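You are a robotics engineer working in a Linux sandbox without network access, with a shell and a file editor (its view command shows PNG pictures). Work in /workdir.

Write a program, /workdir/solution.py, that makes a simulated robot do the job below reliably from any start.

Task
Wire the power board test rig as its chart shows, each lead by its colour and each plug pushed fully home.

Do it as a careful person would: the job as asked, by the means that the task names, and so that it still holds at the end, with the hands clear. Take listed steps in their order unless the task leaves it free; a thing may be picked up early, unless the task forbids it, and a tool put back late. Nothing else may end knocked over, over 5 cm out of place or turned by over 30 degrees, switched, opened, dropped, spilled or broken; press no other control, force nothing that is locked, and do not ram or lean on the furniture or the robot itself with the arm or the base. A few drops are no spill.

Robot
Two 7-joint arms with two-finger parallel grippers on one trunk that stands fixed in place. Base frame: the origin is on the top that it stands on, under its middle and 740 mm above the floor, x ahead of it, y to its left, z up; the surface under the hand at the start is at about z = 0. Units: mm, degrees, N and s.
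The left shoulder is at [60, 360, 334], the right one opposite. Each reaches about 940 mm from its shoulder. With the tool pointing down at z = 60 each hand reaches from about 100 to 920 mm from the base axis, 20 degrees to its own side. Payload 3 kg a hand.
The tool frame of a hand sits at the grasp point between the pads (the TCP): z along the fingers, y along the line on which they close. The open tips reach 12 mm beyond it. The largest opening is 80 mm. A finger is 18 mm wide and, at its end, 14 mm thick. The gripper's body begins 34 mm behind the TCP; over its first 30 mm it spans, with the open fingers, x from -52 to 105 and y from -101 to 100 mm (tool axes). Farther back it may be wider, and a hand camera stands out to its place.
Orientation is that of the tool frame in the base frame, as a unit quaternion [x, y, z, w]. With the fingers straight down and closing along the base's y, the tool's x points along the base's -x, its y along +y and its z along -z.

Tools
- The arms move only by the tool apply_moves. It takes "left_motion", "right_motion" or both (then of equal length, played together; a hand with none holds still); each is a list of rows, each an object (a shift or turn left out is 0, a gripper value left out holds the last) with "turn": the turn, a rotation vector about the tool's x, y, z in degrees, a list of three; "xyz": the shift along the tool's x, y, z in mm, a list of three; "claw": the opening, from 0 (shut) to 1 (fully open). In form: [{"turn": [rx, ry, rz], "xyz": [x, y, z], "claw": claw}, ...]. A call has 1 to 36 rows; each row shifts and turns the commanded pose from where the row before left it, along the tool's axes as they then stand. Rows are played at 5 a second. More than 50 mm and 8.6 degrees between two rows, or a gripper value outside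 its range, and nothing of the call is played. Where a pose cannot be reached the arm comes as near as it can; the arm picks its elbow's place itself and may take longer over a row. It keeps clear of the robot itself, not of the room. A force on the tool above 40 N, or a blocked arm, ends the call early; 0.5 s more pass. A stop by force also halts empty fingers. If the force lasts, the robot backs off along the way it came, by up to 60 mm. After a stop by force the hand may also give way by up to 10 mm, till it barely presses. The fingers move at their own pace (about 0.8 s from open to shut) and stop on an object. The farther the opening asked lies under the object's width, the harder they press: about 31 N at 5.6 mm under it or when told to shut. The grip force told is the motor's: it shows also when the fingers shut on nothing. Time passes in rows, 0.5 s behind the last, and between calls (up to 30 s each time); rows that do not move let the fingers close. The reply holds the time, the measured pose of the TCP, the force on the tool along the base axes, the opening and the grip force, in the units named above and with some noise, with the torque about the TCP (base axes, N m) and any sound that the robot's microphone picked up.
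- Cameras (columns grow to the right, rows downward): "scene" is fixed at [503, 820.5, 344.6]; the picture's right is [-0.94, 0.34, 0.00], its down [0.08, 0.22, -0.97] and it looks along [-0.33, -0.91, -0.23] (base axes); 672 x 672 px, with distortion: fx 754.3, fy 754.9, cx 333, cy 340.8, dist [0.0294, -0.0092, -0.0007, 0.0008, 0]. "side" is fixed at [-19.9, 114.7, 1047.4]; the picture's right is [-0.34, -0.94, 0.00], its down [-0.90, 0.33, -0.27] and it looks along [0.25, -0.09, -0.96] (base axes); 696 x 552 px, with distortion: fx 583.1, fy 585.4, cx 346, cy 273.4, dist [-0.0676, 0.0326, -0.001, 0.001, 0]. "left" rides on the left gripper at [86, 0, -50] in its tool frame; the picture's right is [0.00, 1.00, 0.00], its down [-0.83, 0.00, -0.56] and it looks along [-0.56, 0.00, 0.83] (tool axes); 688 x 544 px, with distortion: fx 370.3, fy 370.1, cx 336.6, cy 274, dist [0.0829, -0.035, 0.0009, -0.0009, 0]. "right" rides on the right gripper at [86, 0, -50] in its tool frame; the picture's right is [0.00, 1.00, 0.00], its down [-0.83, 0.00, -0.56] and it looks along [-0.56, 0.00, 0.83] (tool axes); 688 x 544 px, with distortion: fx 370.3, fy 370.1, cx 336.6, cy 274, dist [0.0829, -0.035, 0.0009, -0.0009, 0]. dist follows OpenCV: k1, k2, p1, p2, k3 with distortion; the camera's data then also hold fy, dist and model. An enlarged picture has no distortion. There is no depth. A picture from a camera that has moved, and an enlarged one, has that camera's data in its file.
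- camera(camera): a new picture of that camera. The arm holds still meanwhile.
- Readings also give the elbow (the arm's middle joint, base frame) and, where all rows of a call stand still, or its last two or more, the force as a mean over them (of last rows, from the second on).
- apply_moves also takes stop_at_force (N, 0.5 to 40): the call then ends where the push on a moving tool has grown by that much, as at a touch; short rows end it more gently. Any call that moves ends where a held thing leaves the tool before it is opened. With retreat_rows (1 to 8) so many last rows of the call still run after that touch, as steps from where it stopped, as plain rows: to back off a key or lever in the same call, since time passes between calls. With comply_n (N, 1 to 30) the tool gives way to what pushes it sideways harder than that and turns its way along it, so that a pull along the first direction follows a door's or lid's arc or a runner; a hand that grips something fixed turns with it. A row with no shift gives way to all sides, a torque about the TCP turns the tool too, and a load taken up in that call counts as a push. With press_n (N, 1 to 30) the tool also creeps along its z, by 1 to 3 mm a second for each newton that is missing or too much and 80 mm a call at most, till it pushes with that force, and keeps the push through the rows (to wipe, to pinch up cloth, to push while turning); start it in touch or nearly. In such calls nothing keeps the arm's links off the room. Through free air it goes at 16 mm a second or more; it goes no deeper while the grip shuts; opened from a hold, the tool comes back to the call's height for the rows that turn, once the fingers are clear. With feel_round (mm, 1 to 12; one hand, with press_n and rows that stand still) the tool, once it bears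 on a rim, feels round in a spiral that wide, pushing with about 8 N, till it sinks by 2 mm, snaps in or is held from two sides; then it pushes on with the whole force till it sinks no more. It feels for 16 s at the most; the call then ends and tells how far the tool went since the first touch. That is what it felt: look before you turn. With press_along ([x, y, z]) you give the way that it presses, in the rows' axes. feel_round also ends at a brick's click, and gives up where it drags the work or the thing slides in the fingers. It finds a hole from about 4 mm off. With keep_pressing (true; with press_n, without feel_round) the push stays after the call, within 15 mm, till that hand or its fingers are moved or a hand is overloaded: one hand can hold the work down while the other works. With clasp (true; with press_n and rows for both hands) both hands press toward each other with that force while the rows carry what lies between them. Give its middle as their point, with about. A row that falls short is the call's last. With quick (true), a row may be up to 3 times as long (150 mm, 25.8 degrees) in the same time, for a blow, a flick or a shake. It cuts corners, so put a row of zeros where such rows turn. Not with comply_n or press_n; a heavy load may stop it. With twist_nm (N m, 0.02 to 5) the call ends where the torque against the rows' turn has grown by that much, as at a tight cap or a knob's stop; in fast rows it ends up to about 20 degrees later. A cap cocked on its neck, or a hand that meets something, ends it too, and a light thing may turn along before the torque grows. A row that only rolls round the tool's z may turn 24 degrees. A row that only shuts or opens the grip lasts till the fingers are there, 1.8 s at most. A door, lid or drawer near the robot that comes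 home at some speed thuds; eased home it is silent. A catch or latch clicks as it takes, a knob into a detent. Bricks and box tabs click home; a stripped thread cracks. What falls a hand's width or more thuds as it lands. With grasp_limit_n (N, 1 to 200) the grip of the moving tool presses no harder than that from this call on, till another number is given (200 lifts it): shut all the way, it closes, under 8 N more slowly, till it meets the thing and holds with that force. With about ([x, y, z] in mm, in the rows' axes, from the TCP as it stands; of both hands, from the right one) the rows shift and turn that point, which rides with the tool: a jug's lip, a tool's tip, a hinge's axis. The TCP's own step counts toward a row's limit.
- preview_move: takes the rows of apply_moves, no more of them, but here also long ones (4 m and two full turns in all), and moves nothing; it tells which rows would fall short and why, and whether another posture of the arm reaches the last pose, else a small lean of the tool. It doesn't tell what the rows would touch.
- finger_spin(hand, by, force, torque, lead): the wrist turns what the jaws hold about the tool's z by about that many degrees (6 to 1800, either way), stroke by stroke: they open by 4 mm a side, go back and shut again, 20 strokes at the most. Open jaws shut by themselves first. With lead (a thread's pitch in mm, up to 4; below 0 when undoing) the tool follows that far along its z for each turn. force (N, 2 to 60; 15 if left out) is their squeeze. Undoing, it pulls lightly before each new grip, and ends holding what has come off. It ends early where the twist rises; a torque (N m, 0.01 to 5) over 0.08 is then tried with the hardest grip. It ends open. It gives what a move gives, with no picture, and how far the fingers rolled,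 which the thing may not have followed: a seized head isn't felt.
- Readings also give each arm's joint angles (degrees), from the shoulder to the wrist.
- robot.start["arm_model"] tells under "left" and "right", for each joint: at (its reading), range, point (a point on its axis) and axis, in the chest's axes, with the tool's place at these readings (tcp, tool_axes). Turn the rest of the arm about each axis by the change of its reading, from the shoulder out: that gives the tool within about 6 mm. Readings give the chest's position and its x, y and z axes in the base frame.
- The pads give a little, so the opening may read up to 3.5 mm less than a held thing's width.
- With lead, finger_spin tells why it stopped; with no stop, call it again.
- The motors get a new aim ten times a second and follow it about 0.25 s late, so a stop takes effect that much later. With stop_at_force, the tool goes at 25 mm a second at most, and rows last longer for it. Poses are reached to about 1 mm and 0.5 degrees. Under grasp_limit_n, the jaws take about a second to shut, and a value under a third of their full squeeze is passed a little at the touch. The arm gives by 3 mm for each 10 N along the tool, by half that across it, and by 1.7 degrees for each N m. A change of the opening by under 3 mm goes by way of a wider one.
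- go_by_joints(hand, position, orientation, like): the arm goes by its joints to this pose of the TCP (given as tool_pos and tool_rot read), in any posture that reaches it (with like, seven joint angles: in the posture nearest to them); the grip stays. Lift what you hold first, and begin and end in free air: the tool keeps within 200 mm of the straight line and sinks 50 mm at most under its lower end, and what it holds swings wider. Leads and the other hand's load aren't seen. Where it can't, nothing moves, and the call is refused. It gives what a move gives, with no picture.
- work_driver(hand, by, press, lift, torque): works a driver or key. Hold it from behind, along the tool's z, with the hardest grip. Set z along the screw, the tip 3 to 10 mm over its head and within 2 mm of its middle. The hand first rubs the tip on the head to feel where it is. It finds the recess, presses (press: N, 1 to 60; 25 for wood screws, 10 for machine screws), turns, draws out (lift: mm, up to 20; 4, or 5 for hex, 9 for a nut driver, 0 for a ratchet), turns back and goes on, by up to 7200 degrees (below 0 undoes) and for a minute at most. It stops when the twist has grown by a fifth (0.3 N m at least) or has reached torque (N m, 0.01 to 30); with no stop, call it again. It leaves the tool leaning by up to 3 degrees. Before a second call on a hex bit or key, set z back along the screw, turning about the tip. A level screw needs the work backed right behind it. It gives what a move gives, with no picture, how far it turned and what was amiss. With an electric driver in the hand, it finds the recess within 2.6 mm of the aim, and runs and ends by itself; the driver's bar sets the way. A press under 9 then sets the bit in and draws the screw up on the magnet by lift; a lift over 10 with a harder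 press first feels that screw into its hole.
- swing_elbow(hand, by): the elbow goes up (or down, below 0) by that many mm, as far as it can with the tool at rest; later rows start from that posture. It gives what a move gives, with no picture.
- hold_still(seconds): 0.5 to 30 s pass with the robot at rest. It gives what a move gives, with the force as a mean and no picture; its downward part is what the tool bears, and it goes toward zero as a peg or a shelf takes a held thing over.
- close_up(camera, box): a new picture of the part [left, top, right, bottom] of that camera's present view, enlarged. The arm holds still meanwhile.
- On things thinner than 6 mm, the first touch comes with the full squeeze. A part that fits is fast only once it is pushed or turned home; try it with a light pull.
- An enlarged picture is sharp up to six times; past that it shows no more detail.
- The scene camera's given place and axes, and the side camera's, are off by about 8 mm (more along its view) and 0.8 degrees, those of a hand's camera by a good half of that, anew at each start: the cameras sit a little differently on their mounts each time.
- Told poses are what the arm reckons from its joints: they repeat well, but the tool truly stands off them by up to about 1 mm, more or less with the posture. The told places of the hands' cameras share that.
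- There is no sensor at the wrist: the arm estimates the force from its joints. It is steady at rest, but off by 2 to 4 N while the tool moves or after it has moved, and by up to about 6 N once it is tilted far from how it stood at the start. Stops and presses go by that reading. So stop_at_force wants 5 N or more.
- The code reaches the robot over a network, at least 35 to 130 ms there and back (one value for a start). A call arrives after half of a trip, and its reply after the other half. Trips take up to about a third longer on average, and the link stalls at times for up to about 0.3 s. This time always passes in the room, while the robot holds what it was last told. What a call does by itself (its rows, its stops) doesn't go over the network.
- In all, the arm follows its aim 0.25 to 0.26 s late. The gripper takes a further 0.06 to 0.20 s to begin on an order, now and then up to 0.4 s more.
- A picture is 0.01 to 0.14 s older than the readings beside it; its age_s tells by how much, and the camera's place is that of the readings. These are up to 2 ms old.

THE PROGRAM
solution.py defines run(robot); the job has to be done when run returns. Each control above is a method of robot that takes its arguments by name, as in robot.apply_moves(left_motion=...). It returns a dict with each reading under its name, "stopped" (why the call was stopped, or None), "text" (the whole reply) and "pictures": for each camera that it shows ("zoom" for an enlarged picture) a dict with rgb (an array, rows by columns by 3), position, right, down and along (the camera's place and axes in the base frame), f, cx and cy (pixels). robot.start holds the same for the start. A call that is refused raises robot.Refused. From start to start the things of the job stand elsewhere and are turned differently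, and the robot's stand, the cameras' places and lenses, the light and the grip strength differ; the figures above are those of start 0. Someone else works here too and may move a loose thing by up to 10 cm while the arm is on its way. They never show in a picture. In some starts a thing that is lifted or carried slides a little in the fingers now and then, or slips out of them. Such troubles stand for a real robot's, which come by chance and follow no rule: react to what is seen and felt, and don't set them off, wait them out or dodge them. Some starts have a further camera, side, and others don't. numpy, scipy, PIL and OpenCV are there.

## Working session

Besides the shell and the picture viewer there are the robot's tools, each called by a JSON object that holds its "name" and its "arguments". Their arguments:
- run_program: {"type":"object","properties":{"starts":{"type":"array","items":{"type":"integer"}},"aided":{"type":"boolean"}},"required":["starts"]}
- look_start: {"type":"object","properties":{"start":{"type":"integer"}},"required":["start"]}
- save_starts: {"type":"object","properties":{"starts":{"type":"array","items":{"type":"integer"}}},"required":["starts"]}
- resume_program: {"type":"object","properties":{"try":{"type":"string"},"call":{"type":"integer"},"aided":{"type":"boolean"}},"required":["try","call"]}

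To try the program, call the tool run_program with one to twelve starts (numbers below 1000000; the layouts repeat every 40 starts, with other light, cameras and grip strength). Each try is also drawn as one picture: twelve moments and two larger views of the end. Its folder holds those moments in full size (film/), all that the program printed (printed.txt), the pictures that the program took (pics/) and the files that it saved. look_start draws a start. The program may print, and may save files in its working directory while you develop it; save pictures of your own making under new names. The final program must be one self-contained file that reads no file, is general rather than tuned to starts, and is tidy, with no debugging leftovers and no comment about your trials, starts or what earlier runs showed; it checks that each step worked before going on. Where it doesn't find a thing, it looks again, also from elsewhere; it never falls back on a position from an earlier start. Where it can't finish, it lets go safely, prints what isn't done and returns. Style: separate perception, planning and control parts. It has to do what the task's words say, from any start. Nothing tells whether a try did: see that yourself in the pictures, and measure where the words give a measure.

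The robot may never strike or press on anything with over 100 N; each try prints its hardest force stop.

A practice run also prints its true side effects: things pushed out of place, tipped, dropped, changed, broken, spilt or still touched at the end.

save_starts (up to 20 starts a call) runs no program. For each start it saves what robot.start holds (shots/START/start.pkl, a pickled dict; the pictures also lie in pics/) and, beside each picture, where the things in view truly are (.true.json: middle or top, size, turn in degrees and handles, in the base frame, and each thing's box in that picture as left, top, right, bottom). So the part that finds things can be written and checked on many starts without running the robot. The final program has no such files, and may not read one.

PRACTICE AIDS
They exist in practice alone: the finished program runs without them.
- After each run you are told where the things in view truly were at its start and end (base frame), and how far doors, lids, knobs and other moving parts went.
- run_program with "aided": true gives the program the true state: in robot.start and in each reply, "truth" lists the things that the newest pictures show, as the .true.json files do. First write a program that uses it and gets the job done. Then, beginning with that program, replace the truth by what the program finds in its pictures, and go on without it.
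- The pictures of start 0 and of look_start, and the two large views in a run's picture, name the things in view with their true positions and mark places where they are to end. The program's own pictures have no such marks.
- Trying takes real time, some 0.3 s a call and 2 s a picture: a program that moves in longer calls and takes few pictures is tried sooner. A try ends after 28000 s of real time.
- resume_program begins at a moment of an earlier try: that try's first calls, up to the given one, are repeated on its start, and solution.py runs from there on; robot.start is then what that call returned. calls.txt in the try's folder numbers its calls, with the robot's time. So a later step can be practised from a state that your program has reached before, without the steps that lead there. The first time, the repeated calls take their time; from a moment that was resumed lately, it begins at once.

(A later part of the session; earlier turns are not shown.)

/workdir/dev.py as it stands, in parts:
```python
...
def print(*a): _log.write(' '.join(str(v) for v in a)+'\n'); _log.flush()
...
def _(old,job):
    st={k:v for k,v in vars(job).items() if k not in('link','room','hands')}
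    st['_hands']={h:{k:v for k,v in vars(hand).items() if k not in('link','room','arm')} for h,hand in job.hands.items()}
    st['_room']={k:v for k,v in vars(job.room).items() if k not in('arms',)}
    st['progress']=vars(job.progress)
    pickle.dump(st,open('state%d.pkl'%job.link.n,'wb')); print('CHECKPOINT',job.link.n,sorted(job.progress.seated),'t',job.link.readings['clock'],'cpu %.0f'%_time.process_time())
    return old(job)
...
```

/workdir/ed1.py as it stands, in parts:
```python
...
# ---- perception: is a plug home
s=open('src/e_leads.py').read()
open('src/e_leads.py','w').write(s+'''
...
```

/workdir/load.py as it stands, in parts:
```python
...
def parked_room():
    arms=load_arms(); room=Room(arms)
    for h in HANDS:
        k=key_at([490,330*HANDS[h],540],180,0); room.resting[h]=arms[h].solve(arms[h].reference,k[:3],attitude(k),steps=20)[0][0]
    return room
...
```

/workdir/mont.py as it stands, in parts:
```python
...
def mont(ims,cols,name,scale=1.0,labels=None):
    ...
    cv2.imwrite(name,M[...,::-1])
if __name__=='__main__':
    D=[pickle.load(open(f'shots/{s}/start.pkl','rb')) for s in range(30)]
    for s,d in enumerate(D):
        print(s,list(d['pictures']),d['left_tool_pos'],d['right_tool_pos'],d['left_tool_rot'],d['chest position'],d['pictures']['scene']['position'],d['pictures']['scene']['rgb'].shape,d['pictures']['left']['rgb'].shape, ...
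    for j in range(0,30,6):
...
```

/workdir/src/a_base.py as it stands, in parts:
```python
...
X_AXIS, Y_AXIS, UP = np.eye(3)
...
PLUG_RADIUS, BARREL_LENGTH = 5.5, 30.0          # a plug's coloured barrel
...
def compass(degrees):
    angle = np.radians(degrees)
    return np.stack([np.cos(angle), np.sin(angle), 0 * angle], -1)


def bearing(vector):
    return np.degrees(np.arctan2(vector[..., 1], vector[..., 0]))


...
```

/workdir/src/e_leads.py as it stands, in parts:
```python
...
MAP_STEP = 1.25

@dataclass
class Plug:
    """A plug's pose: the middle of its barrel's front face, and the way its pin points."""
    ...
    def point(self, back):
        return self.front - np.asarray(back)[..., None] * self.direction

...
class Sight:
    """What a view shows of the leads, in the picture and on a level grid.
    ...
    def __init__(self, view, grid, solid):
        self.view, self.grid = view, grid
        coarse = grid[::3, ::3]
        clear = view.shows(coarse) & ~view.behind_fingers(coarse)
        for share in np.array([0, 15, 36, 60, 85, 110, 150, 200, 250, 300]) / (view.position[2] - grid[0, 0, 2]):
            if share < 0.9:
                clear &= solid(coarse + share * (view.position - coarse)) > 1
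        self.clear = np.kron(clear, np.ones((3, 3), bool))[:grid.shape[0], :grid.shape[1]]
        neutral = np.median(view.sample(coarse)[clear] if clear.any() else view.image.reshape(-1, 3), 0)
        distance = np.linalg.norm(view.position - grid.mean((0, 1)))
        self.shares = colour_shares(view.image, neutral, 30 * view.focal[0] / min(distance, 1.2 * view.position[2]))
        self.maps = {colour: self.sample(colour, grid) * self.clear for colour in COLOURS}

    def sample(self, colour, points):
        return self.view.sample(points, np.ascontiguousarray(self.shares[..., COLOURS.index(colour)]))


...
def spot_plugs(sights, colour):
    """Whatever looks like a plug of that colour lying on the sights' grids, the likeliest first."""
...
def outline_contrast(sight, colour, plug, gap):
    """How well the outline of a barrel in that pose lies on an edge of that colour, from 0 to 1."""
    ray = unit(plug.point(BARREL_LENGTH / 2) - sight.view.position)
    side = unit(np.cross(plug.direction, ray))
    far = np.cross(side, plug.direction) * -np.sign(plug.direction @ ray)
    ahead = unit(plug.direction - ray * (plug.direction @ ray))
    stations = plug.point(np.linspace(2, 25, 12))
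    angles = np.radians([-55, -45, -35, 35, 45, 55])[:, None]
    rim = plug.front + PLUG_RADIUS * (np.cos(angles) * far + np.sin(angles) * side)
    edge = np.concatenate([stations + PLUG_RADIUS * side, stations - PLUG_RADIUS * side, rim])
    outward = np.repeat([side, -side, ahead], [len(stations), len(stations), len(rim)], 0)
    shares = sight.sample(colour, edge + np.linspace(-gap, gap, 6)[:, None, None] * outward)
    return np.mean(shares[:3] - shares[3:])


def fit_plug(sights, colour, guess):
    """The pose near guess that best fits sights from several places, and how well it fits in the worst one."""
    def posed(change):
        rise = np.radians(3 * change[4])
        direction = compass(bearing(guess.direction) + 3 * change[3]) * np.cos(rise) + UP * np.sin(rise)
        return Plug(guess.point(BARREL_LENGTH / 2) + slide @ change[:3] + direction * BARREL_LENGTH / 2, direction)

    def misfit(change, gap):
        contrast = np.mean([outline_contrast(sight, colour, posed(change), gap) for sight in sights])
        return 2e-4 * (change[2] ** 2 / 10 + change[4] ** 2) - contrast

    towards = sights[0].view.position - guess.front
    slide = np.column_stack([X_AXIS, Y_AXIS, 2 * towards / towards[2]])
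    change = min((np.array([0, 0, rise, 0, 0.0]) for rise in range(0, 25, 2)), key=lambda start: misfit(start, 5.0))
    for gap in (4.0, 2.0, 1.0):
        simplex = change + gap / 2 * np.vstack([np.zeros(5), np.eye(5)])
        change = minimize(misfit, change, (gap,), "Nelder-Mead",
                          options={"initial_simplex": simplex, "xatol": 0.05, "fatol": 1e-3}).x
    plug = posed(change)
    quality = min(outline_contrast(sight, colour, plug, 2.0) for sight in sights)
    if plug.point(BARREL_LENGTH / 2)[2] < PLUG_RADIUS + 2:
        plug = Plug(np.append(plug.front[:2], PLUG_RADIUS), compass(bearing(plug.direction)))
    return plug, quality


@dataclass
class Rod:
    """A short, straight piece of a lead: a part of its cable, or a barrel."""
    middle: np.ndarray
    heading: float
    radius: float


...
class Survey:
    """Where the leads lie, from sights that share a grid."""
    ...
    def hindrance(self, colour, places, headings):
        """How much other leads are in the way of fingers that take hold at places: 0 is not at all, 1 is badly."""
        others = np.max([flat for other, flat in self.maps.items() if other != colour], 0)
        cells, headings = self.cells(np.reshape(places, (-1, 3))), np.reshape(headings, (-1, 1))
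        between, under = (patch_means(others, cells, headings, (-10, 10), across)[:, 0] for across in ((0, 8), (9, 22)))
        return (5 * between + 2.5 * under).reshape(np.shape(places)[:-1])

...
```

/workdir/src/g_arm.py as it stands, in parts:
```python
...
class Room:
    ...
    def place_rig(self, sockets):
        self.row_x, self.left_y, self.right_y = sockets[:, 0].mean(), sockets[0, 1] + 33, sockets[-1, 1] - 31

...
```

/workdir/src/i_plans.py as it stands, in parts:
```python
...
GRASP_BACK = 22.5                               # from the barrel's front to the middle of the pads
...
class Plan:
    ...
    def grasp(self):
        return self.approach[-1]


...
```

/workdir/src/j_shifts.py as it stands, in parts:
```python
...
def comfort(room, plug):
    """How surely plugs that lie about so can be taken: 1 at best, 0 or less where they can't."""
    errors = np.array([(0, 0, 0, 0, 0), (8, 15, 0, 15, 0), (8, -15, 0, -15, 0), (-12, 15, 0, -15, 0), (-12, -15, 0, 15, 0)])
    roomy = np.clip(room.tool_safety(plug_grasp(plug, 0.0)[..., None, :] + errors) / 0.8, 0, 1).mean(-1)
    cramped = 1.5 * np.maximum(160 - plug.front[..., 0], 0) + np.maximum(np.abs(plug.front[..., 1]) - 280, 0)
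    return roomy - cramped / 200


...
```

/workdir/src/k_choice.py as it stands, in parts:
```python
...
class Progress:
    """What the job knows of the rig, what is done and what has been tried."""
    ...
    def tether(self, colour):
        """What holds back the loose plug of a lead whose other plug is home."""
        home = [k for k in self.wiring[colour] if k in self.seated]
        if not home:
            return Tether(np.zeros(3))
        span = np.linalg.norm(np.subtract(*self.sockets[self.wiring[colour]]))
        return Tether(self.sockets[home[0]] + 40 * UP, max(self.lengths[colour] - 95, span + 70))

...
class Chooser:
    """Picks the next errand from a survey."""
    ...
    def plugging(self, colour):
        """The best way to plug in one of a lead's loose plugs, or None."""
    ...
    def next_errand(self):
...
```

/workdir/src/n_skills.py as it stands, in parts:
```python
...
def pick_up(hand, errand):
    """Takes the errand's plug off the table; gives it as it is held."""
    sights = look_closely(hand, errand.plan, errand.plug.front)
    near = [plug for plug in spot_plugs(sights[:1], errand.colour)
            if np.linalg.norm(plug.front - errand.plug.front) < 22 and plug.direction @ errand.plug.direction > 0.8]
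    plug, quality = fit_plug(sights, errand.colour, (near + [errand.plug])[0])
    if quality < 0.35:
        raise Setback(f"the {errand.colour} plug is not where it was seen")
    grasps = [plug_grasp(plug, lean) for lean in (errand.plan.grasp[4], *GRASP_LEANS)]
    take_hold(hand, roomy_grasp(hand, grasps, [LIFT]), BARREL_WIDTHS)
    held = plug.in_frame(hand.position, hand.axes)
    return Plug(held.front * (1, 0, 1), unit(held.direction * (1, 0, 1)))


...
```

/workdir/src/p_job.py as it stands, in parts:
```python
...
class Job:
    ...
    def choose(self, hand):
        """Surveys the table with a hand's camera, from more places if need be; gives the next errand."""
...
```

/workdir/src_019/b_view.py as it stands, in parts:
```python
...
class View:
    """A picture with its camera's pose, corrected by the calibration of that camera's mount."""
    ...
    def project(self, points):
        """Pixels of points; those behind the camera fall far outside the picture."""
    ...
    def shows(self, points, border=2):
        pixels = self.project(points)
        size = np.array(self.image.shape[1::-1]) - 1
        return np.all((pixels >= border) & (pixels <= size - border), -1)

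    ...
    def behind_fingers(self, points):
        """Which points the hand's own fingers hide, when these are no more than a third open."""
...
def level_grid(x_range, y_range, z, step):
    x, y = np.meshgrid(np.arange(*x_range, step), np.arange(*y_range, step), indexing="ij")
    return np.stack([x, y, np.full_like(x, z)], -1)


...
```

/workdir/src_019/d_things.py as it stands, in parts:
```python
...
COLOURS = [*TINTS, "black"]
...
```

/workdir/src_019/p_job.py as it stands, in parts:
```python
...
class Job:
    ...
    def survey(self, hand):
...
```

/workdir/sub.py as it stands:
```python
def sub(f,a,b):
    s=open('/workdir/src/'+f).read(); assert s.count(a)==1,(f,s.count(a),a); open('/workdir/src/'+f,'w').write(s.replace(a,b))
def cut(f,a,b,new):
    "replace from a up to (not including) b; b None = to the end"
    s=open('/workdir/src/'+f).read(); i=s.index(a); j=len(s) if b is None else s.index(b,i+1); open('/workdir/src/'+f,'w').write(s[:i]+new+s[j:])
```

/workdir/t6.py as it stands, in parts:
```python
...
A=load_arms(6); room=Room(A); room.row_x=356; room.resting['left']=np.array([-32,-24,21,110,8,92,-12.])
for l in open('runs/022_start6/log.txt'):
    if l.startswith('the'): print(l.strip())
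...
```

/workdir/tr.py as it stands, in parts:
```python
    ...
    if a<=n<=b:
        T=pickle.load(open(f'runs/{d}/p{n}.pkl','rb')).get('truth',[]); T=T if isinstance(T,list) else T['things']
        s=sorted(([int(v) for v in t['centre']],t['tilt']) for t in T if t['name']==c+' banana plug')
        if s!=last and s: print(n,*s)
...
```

```bash
cd /workdir; pkill -f 'seq 1 400'; ls runs/023_start0/p4[23]*.pkl runs/023_start12/p1[01]?.pkl runs/023_start7/p{9?,10?}.pkl | tr '\n' ' '; cat mont.py; cat > ft.py <<'E'
"offline: the close looks before each pick-up, with the truth"
from load import *
import re
def pk(f): return pickle.load(open(f,'rb'))
def cases(pattern):
    for d in sorted(glob.glob(pattern)):
        L=open(d+'/log.txt').read().split('\n'); cams=[]; st=None
        for l in L:
            if l.startswith('CHECKPOINT'): st=l.split()[1]
            m=re.match(r'DO (\d+) (\w+) (\w+) (\w+) .*plug \[(.*?)\].* at \[(.*?)\]',l)
            if m: do=m; cams=[]
            m=re.match(r'  #(\d+) camera',l)
            if m: cams.append(int(m[1]))
            if l.startswith('fit '):
                yield d,st,do[2],do[4],np.array(do[5].split(),float),np.array(do[6].split(),float),cams[-2:]
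def build(d,st,colour,hand,front,grasp,cams):
    S=pk(f'{d}/state{st}.pkl'); room=ROOM; room.place_rig(S['progress']['sockets']); mount=S['_hands'][hand]['mount']
    P=[pk(f'{d}/p{n}.pkl') for n in cams[::-1]]; V=[View(p['pictures'][hand],mount) for p in P]
    guess=Plug(np.append(front,PLUG_RADIUS),-compass(grasp[3]))
    T=[t for p in P for t in (lambda T:T if isinstance(T,list) else T['things'])(p.get('truth',[])) if t['name']==colour+' banana plug']
    t=min(T,key=lambda t:np.linalg.norm(t['centre']-guess.point(7))) if T else None
    grid=level_grid(front[0]+np.array([-70,70]),front[1]+np.array([-70,70]),PLUG_RADIUS,MAP_STEP)
    return [Sight(v,grid,room.solid_distance) for v in V],guess,t
ROOM=parked_room()
def draw(sight,colour,plug):
    v=sight.view; c=v.project(plug.point(15)); r=int(45*v.focal[0]/np.linalg.norm(v.position-plug.front)); out=[]
    for im in (v.image,np.repeat(sight.shares[...,COLOURS.index(colour),None],3,2)*255):
        k=150/r; M=np.array([[k,0,150-k*c[0]],[0,k,150-k*c[1]]]); w=cv2.warpAffine(im.astype(np.uint8),M,(300,300))
        for b in (0,30): cv2.circle(w,tuple(((v.project(plug.point(b))-c)*k+150).astype(int).tolist()),2,(255,0,255),-1)
        out.append(w)
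    return out
if __name__=='__main__':
    from mont import mont
    ims=[]
    for c in cases(sys.argv[1]):
        sights,guess,t=build(*c); colour=c[2]
        near=[p for p in spot_plugs(sights[:1],colour) if np.linalg.norm(p.front-guess.front)<22 and p.direction@guess.direction>0.8]
        plug,q=fit_plug(sights,colour,(near+[guess])[0])
        if t is None: continue
        e=plug.point(7)-t['centre']; along=e@plug.direction; side=e@np.cross(UP,plug.direction); tilt=np.degrees(np.arcsin(plug.direction[2]))-(t['tilt']-90)
        bad=q<0.45 or abs(along)>3.5 or abs(side)>3 or abs(tilt)>11
        if bad or len(sys.argv)>2: print(c[0][5:],c[-1],colour,'q %.2f along %.1f side %.1f z %.1f yaw %.0f tilt %.0f (true z %d tilt %d)'%(q,along,side,e[2],(bearing(plug.direction)-t['yaw'])%180-90,tilt,t['centre'][2],t['tilt']))
        if bad: ims+=[w for s in sights for w in draw(s,colour,plug)]
    if ims: mont(ims[:24],4,'v/a.png')
E
rm -f v/a.png; python3 ft.py 'runs/023_*'
```

```text
runs/023_start0/p42.pkl runs/023_start0/p420.pkl runs/023_start0/p422.pkl runs/023_start0/p428.pkl runs/023_start0/p431.pkl runs/023_start12/p103.pkl runs/023_start12/p105.pkl runs/023_start12/p110.pkl runs/023_start12/p113.pkl runs/023_start7/p101.pkl runs/023_start7/p108.pkl runs/023_start7/p90.pkl runs/023_start7/p92.pkl runs/023_start7/p98.pkl import pickle,sys,numpy as np,cv2
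def mont(ims,cols,name,scale=1.0,labels=None):
    h=max(i.shape[0] for i in ims);w=max(i.shape[1] for i in ims)
    rows=(len(ims)+cols-1)//cols
    M=np.zeros((rows*h,cols*w,3),np.uint8)
    for k,i in enumerate(ims):
        i=i.copy()
        if labels: cv2.putText(i,str(labels[k]),(5,25),0,0.9,(255,0,255),2)
        M[k//cols*h:k//cols*h+i.shape[0],k%cols*w:k%cols*w+i.shape[1]]=i
    if scale!=1: M=cv2.resize(M,None,fx=scale,fy=scale,interpolation=cv2.INTER_AREA)
    cv2.imwrite(name,M[...,::-1])
if __name__=='__main__':
    D=[pickle.load(open(f'shots/{s}/start.pkl','rb')) for s in range(30)]
    for s,d in enumerate(D):
        print(s,list(d['pictures']),d['left_tool_pos'],d['right_tool_pos'],d['left_tool_rot'],d['chest position'],d['pictures']['scene']['position'],d['pictures']['scene']['rgb'].shape,d['pictures']['left']['rgb'].shape,d['pictures']['left']['f'], d['pictures'].get('side',{}).get('position'))
    for j in range(0,30,6):
        mont([d['pictures']['side']['rgb'] for d in D[j:j+6]],3,f'v/side{j}.png',labels=range(j,j+6))
        mont([d['pictures']['scene']['rgb'] for d in D[j:j+6]],3,f'v/scene{j}.png',labels=range(j,j+6))
023_start0 [361, 364] black q 0.45 along -5.0 side 3.4 z 7.2 yaw -12 tilt -6 (true z 6 tilt 90)
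023_start0 [428, 431] black q 0.41 along 1.5 side 0.4 z -0.5 yaw -2 tilt 0 (true z 6 tilt 90)
023_start0 [476, 479] black q 0.46 along 4.4 side 0.7 z -0.5 yaw -3 tilt 0 (true z 6 tilt 90)
023_start12 [110, 113] black q 0.31 along -1.3 side -0.7 z 1.3 yaw -0 tilt -3 (true z 6 tilt 90)
023_start3 [123, 126] black q 0.39 along 3.0 side -0.4 z -0.5 yaw 3 tilt -0 (true z 6 tilt 90)
023_start7 [98, 101] green q 0.32 along -3.0 side -0.2 z 2.2 yaw 5 tilt -3 (true z 6 tilt 90)
023_start8 [90, 93] black q 0.54 along -0.9 side 0.8 z 1.6 yaw -0 tilt -11 (true z 6 tilt 90)
```

View /workdir/v/a.png

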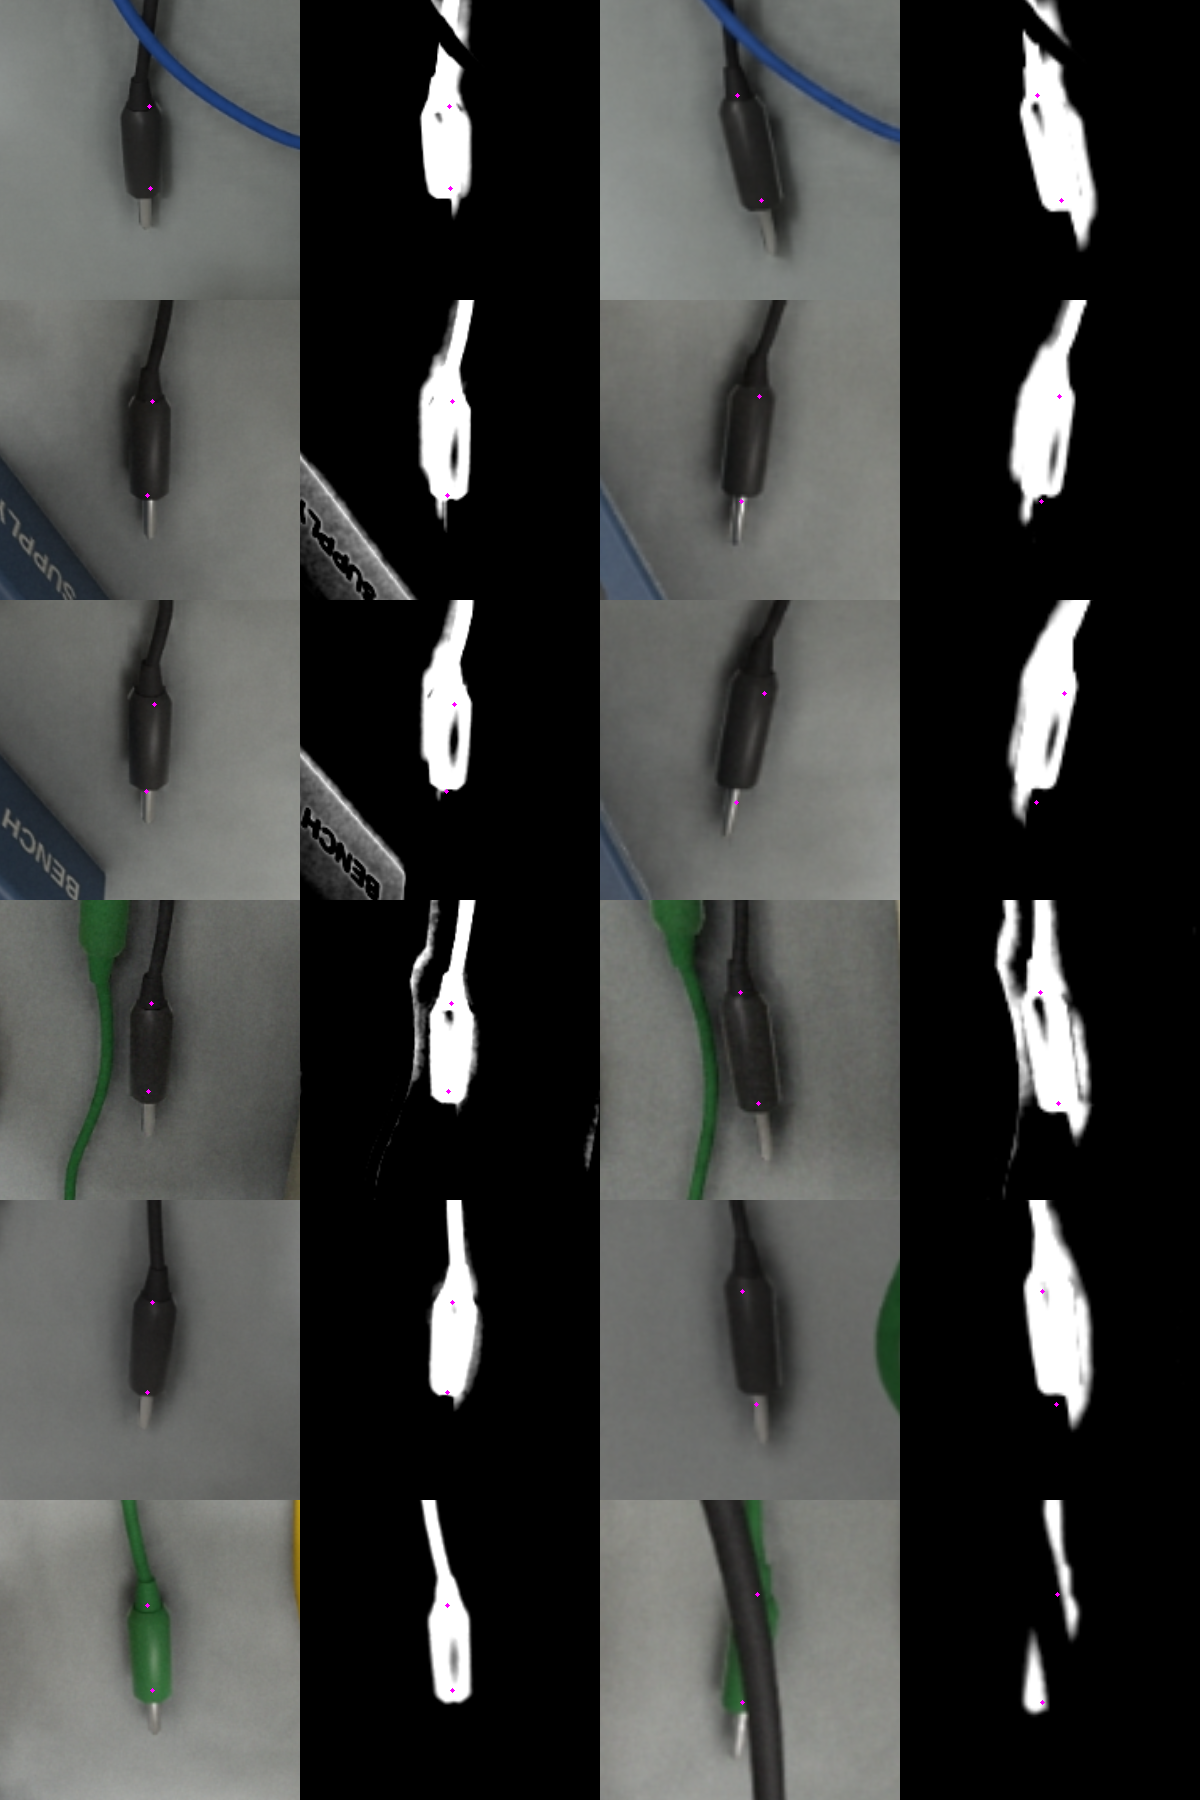

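```bash
cd /workdir && cat > ed3.py <<'E'
from sub import *
sub('e_leads.py','''        self.maps = {colour: self.sample(colour, grid) * self.clear for colour in COLOURS}
''','''        self.maps = {colour: self.sample(colour, grid) * self.clear for colour in COLOURS}
        self.darkness = -np.log(view.image.mean(-1) + 5)
''')
sub('e_leads.py','''    shares = sight.sample(colour, edge + np.linspace(-gap, gap, 6)[:, None, None] * outward)
    return np.mean(shares[:3] - shares[3:])
''','''    points = edge + np.linspace(-gap, gap, 6)[:, None, None] * outward
    shares = sight.sample(colour, points)
    steps = shares[:3] - shares[3:]
    if colour == "black":                       # a shadow passes for black too, but it has no sharp edge
        darkness = sight.view.sample(points, sight.darkness)
        steps = shares[:3].mean(0) * np.tanh(DARK * (darkness[:3] - darkness[3:]).mean(0))
    return np.mean(steps)
''')
cut('e_leads.py','def fit_plug(','@dataclass\nclass Rod','''def fit_plug(sights, colour, guess):
    """The pose near guess that best fits sights from several places, and how well it fits in the first one.

    A plug is taken to lie flat on the table unless it fits clearly better raised or tilted.
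    """
    def posed(change):
        x, y, swing, rise, tilt = np.append(change, (0, 0))[:5]
        direction = compass(bearing(guess.direction) + 3 * swing) * np.cos(tilt / 20) + UP * np.sin(tilt / 20)
        return Plug(middle + (x, y, 0) + rise * towards / towards[2] + direction * BARREL_LENGTH / 2, direction)

    def misfit(change, gap):
        plug = posed(change)
        sunk = max(0.0, PLUG_RADIUS - plug.point([0, BARREL_LENGTH])[:, 2].min())
        return 0.02 * sunk - np.mean([outline_contrast(sight, colour, plug, gap) for sight in sights])

    def refined(change):
        for gap in (4.0, 2.0, 1.0):
            simplex = change + gap / 2 * np.vstack([np.zeros(len(change)), np.eye(len(change))])
            options = {"initial_simplex": simplex, "xatol": 0.05, "fatol": 1e-3}
            change = minimize(misfit, change, (gap,), "Nelder-Mead", options=options).x
        return change

    middle = np.append(guess.point(BARREL_LENGTH / 2)[:2], PLUG_RADIUS)
    towards = sights[0].view.position - middle
    flat = refined(np.zeros(3))
    free = refined(min((np.array([0, 0, 0, rise, 0.0]) for rise in range(0, 50, 4)), key=lambda start: misfit(start, 5.0)))
    plug = posed(free if misfit(free, 1.5) < misfit(flat, 1.5) - MARGIN else flat)
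    print('%.2f %.2f'%(misfit(flat,1.5),misfit(free,1.5)),end=' ')
    return plug, outline_contrast(sights[0], colour, plug, 2.0)
DARK=3; MARGIN=0.1

''')
E
python3 ed3.py; rm -f v/a.png; python3 ft.py 'runs/023_*' all | sed 's/023_start//; s/along/al/; s/side/sd/; s/true //' | awk '{print}' | cut -c1-110
```

```text
-0.50 -0.55 0 [60, 63] red q 0.84 al -0.0 sd 0.4 z -0.5 yaw 5 tilt 0 (z 6 tilt 90)
-0.37 -0.60 0 [109, 112] red q 0.69 al -2.1 sd 0.6 z 0.8 yaw 22 tilt 0 (z 10 tilt 71)
-0.53 -0.54 0 [143, 146] yellow q 0.77 al -1.0 sd 0.0 z -0.5 yaw 5 tilt 0 (z 6 tilt 90)
-0.70 -0.72 0 [198, 201] green q 0.80 al 0.9 sd 0.5 z -0.5 yaw 6 tilt 0 (z 6 tilt 90)
-0.54 -0.54 0 [228, 231] yellow q 0.68 al 0.6 sd 1.4 z -1.5 yaw -89 tilt 8 (z 7 tilt 82)
-0.48 -0.52 0 [304, 307] green q 0.83 al -0.4 sd 0.7 z -0.5 yaw 1 tilt 0 (z 6 tilt 90)
-0.79 -0.80 0 [361, 364] black q 0.83 al -0.9 sd 1.1 z -0.5 yaw -11 tilt 0 (z 6 tilt 90)
-0.79 -0.79 0 [428, 431] black q 0.89 al -1.1 sd 0.0 z -0.5 yaw 1 tilt 0 (z 6 tilt 90)
-0.65 -0.71 0 [476, 479] black q 0.68 al -1.1 sd -0.2 z -0.5 yaw 4 tilt 0 (z 6 tilt 90)
-0.65 -0.71 0 [572, 575] blue q 0.79 al 0.7 sd -0.2 z -0.5 yaw -0 tilt 0 (z 6 tilt 90)
-0.61 -0.63 0 [607, 610] blue q 0.79 al -0.7 sd 0.2 z -0.5 yaw 1 tilt 0 (z 6 tilt 90)
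-0.87 -0.93 12 [59, 62] black q 0.93 al -0.5 sd 0.4 z -0.5 yaw -0 tilt 0 (z 6 tilt 90)
-0.77 -0.80 12 [110, 113] black q 0.88 al -0.4 sd -1.0 z -0.5 yaw -0 tilt 0 (z 6 tilt 90)
-0.80 -0.85 12 [330, 333] black q 0.81 al -0.5 sd -1.7 z -0.5 yaw -8 tilt 0 (z 6 tilt 90)
-0.63 -0.68 12 [364, 367] yellow q 0.78 al 0.2 sd -1.4 z -0.5 yaw 8 tilt 0 (z 6 tilt 90)
-0.69 -0.69 12 [399, 402] yellow q 0.81 al 0.8 sd -0.0 z -0.5 yaw -0 tilt 0 (z 6 tilt 90)
-0.73 -0.78 12 [450, 453] green q 0.85 al -0.1 sd 0.4 z -0.5 yaw 4 tilt 0 (z 6 tilt 90)
-0.54 -0.71 12 [481, 484] green q 0.77 al -2.4 sd -1.4 z 2.6 yaw -8 tilt -2 (z 6 tilt 82)
-0.69 -0.72 12 [512, 515] blue q 0.83 al -0.5 sd 0.4 z -0.5 yaw 5 tilt 0 (z 6 tilt 90)
-0.59 -0.68 12 [542, 545] blue q 0.76 al -0.3 sd -0.8 z -0.5 yaw -6 tilt 7 (z 6 tilt 83)
-0.69 -0.72 12 [599, 602] red q 0.82 al 0.3 sd -0.1 z -0.5 yaw 5 tilt 0 (z 6 tilt 90)
-0.68 -0.68 12 [635, 638] red q 0.80 al -0.8 sd -2.5 z -0.5 yaw 0 tilt 0 (z 6 tilt 90)
-0.66 -0.67 12 [655, 658] red q 0.79 al -0.1 sd -1.6 z -0.5 yaw 1 tilt 0 (z 6 tilt 90)
-0.66 -0.67 12 [707, 710] red q 0.81 al -0.3 sd 0.5 z -0.5 yaw 1 tilt 1 (z 6 tilt 89)
-0.60 -0.64 12 [765, 768] red q 0.68 al 0.3 sd -0.6 z -0.5 yaw 0 tilt 0 (z 6 tilt 90)
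-0.47 -0.74 12 [864, 867] red q 0.86 al -0.4 sd -1.0 z 0.5 yaw -0 tilt -2 (z 12 tilt 109)
-0.72 -0.72 12 [911, 914] red q 0.82 al 0.9 sd -0.5 z -0.5 yaw 1 tilt 0 (z 6 tilt 90)
-0.63 -0.62 3 [38, 41] green q 0.78 al -0.7 sd 0.1 z -0.5 yaw 4 tilt 0 (z 6 tilt 90)
-0.68 -0.76 3 [68, 71] green q 0.81 al 0.6 sd 0.7 z -0.5 yaw 0 tilt 0 (z 6 tilt 90)
-0.73 -0.73 3 [123, 126] black q 0.75 al -2.7 sd 0.2 z -0.5 yaw 2 tilt 0 (z 6 tilt 90)
-0.95 -0.96 3 [153, 156] black q 0.98 al 0.3 sd -0.7 z -0.5 yaw -14 tilt 0 (z 6 tilt 90)
-0.64 -0.70 3 [183, 186] yellow q 0.78 al 0.2 sd -0.9 z -0.5 yaw 5 tilt 0 (z 6 tilt 90)
-0.64 -0.64 3 [234, 237] blue q 0.78 al -1.7 sd 0.5 z -0.5 yaw -1 tilt 0 (z 6 tilt 90)
-0.56 -0.56 3 [266, 269] yellow q 0.72 al -0.2 sd 0.7 z -0.5 yaw -1 tilt 0 (z 6 tilt 90)
-0.66 -0.73 3 [296, 299] blue q 0.80 al 0.6 sd 0.4 z -0.5 yaw 1 tilt 1 (z 6 tilt 89)
-0.58 -0.66 3 [348, 351] red q 0.70 al 0.4 sd 1.2 z -0.5 yaw -5 tilt 0 (z 6 tilt 90)
-0.65 -0.72 3 [379, 382] red q 0.74 al -0.5 sd 0.1 z -0.5 yaw -89 tilt 6 (z 6 tilt 84)
-0.95 -0.95 7 [37, 40] black q 0.97 al -0.5 sd 0.5 z -0.5 yaw 2 tilt 0 (z 6 tilt 90)
-0.79 -0.84 7 [67, 70] black q 0.80 al 0.4 sd 0.4 z -0.5 yaw -0 tilt 0 (z 6 tilt 90)
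-0.50 -0.55 7 [98, 101] green q 0.85 al -1.0 sd -0.2 z -0.5 yaw 5 tilt 0 (z 6 tilt 90)
-0.68 -0.68 7 [115, 118] green q 0.79 al 0.7 sd 0.4 z -0.5 yaw 6 tilt 0 (z 6 tilt 90)
-0.69 -0.71 7 [151, 154] green q 0.80 al -1.2 sd 0.7 z -0.5 yaw -0 tilt 0 (z 6 tilt 90)
-0.63 -0.65 7 [185, 188] yellow q 0.78 al 0.4 sd -0.8 z -0.5 yaw 5 tilt 0 (z 6 tilt 90)
-0.62 -0.65 7 [216, 219] yellow q 0.73 al -1.0 sd 0.3 z -0.5 yaw 0 tilt 0 (z 6 tilt 90)
-0.65 -0.65 7 [246, 249] red q 0.76 al 0.2 sd 0.6 z -0.5 yaw 5 tilt 0 (z 6 tilt 90)
-0.60 -0.60 7 [306, 309] red q 0.75 al -0.4 sd 0.3 z -0.5 yaw -0 tilt 0 (z 6 tilt 90)
-0.67 -0.68 7 [337, 340] blue q 0.76 al -0.4 sd -0.1 z -0.5 yaw 6 tilt 0 (z 6 tilt 90)
-0.67 -0.71 7 [370, 373] blue q 0.77 al -1.3 sd 0.5 z -0.5 yaw 14 tilt 0 (z 6 tilt 90)
-0.79 -0.80 8 [60, 63] black q 0.79 al -0.3 sd 0.6 z -0.5 yaw 0 tilt 0 (z 6 tilt 90)
-0.79 -0.86 8 [90, 93] black q 0.78 al 0.2 sd 1.4 z -0.5 yaw 0 tilt 0 (z 6 tilt 90)
-0.66 -0.72 8 [120, 123] green q 0.79 al 0.2 sd 1.6 z -0.5 yaw 5 tilt 0 (z 6 tilt 90)
-0.64 -0.70 8 [151, 154] green q 0.78 al 0.0 sd 0.5 z -0.5 yaw -89 tilt 5 (z 6 tilt 85)
-0.60 -0.64 8 [182, 185] yellow q 0.75 al 0.5 sd 0.3 z -0.5 yaw 5 tilt 0 (z 6 tilt 90)
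-0.60 -0.62 8 [213, 216] yellow q 0.71 al 1.3 sd 1.0 z -0.5 yaw 0 tilt 0 (z 6 tilt 90)
-0.65 -0.72 8 [243, 246] blue q 0.81 al -0.1 sd 1.0 z -0.5 yaw 4 tilt 0 (z 6 tilt 90)
-0.69 -0.70 8 [274, 277] blue q 0.78 al -0.2 sd 0.3 z -0.5 yaw -1 tilt 1 (z 6 tilt 89)
-0.61 -0.65 8 [309, 312] red q 0.74 al 0.8 sd 1.4 z -0.5 yaw 6 tilt 0 (z 6 tilt 90)
-0.63 -0.65 8 [340, 343] red q 0.76 al -0.2 sd 0.9 z -0.5 yaw -1 tilt 0 (z 6 tilt 90)
```

```bash
cd /workdir && python3 - <<'E'
from sub import *
sub('e_leads.py',"""    print('%.2f %.2f'%(misfit(flat,1.5),misfit(free,1.5)),end=' ')
""","")
sub('e_leads.py','DARK=3; MARGIN=0.1\n','\n'); sub('e_leads.py','MARGIN','0.12'); sub('e_leads.py','DARK','3')
sub('n_skills.py','quality < 0.35','quality < 0.45')
E
cat > sv.py <<'E'
"offline: redo the choice made after a checkpoint:  sv.py RUN CHECKPOINT [v]"
from load import *
import re
def pk(f): return pickle.load(open(f,'rb'))
def dev_errand(e):
    return e and f"{e.kind} {e.plan.hand} m {e.merit:.2f}/{e.plan.merit:.2f} plug {e.plug.front[:2].round()} s {e.socket} at {e.plan.approach[-1].round()} to {e.plan.onward[-1].round()}"
def checkpoints(d): return [int(l.split()[1]) for l in open(f'runs/{d}/log.txt') if l.startswith('CHECKPOINT')]
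def chooser(d,n):
    S=pk(f'runs/{d}/state{n}.pkl'); room=parked_room(); vars(room).update({k:v for k,v in S['_room'].items() if k!='resting'})
    pr=Progress(None,None); vars(pr).update(S['progress']); cams=[]; on=False
    for l in open(f'runs/{d}/log.txt'):
        if l.startswith('CHECKPOINT'): on=int(l.split()[1])==n
        if l.startswith('DO'): on=False
        m=re.match(r'  #(\d+) camera (left|right)',l)
        if m and on: cams.append((int(m[1]),m[2]))
    V=[View(pk(f'runs/{d}/p{k}.pkl')['pictures'][h],S['_hands'][h]['mount']) for k,h in cams]
    grid=level_grid((-70,room.front_x-2),(-470,450),PLUG_RADIUS,MAP_STEP)
    sights=[Sight(v,grid,room.solid_distance) for v in V]
    return Chooser(room,pr,Survey(sights)),sights
def topview(sights):
    g=level_grid((0,440),(-430,430),PLUG_RADIUS,MAP_STEP)
    w=[s.view.shows(g)*~s.view.behind_fingers(g)/np.linalg.norm(g-s.view.position,axis=-1)+1e-9/np.linalg.norm(g-s.view.position,axis=-1) for s in sights]
    return np.choose(np.argmax(w,0)[...,None],[s.view.sample(g) for s in sights]).astype(np.uint8)[::-1,::-1]
if __name__=='__main__':
    from mont import mont
    d=sys.argv[1]; ims=[]; C=checkpoints(d); names=[]
    for n in map(int,sys.argv[2:]):
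        n=max(c for c in C if c<=n); ch,sights=chooser(d,n); ims.append(topview(sights)); names.append(n)
        c=max(ch.loose,key=ch.urgency)
        print(n,c,*['(%d,%d,%d comfort %.2f hind %.2f)'%(*p.front[:2],bearing(p.direction),comfort(ch.room,p),ch.survey.hindrance(c,p.point(GRASP_BACK),bearing(p.direction))) for p in ch.loose[c]],'tether %.0f'%ch.progress.tether(c).reach)
        print('    P',dev_errand(ch.plugging(c))); print('    N',dev_errand(ch.next_errand()))
    mont(ims,2,'v/a.png',labels=names)
E
rm -f v/a.png; python3 sv.py 023_start12 107 163 183 204 225 330
```

```text
97 black (291,-87,-90 comfort 1.00 hind 0.28) tether 338
    P plug left m 0.69/0.77 plug [291. -88.] s 5 at [291. -65.  13.  90.   0.] to [287. -43.  71. 180. -10.]
    N plug left m 0.69/0.77 plug [291. -88.] s 5 at [291. -65.  13.  90.   0.] to [287. -43.  71. 180. -10.]
153 black (262,-93,-90 comfort 1.00 hind 0.97) tether 338
    P plug left m -0.00/0.78 plug [262. -94.] s 5 at [262. -71.  13.  90.   0.] to [287. -43.  71. 180. -10.]
    N drag left m 0.65/0.65 plug [262. -94.] s None at [268.  11.  12.  90.   0.] to [281.  90.  18.  90.   0.]
173 black (290,-12,-80 comfort 1.00 hind 0.64) tether 338
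    P plug left m 0.33/0.76 plug [290. -12.] s 5 at [286.  10.  13. 100.   0.] to [287. -43.  71. 180. -10.]
    N rake left m 0.86/0.86 plug [290. -12.] s None at [308.   2.  13. 180.   0.] to [267.   2.  13. 180.   0.]
194 black (250,-13,-90 comfort 1.00 hind 1.11) tether 338
    P plug left m -0.15/0.77 plug [250. -14.] s 5 at [250.   9.  13.  90.   0.] to [287. -43.  71. 180. -10.]
    N rake left m 0.66/0.66 plug [250. -14.] s None at [268.   0.  13. 180.   0.] to [250.   0.  13. 180.   0.]
215 black (240,-16,-90 comfort 1.00 hind 0.85) tether 338
    P plug left m 0.10/0.76 plug [240. -16.] s 5 at [240.   6.  13.  90.   0.] to [287. -43.  71. 180. -10.]
    N drag right m 0.62/0.62 plug [240. -16.] s None at [250. 185.  12.  30.   0.] to [264. 264.  18.  30.   0.]
314 black (264,38,-109 comfort 1.00 hind 0.00) tether 338
    P plug left m 0.95/0.74 plug [265.  38.] s 5 at [273.  60.  13.  70.   0.] to [287. -43.  71. 180. -10.]
    N plug left m 0.95/0.74 plug [265.  38.] s 5 at [273.  60.  13.  70.   0.] to [287. -43.  71. 180. -10.]
```

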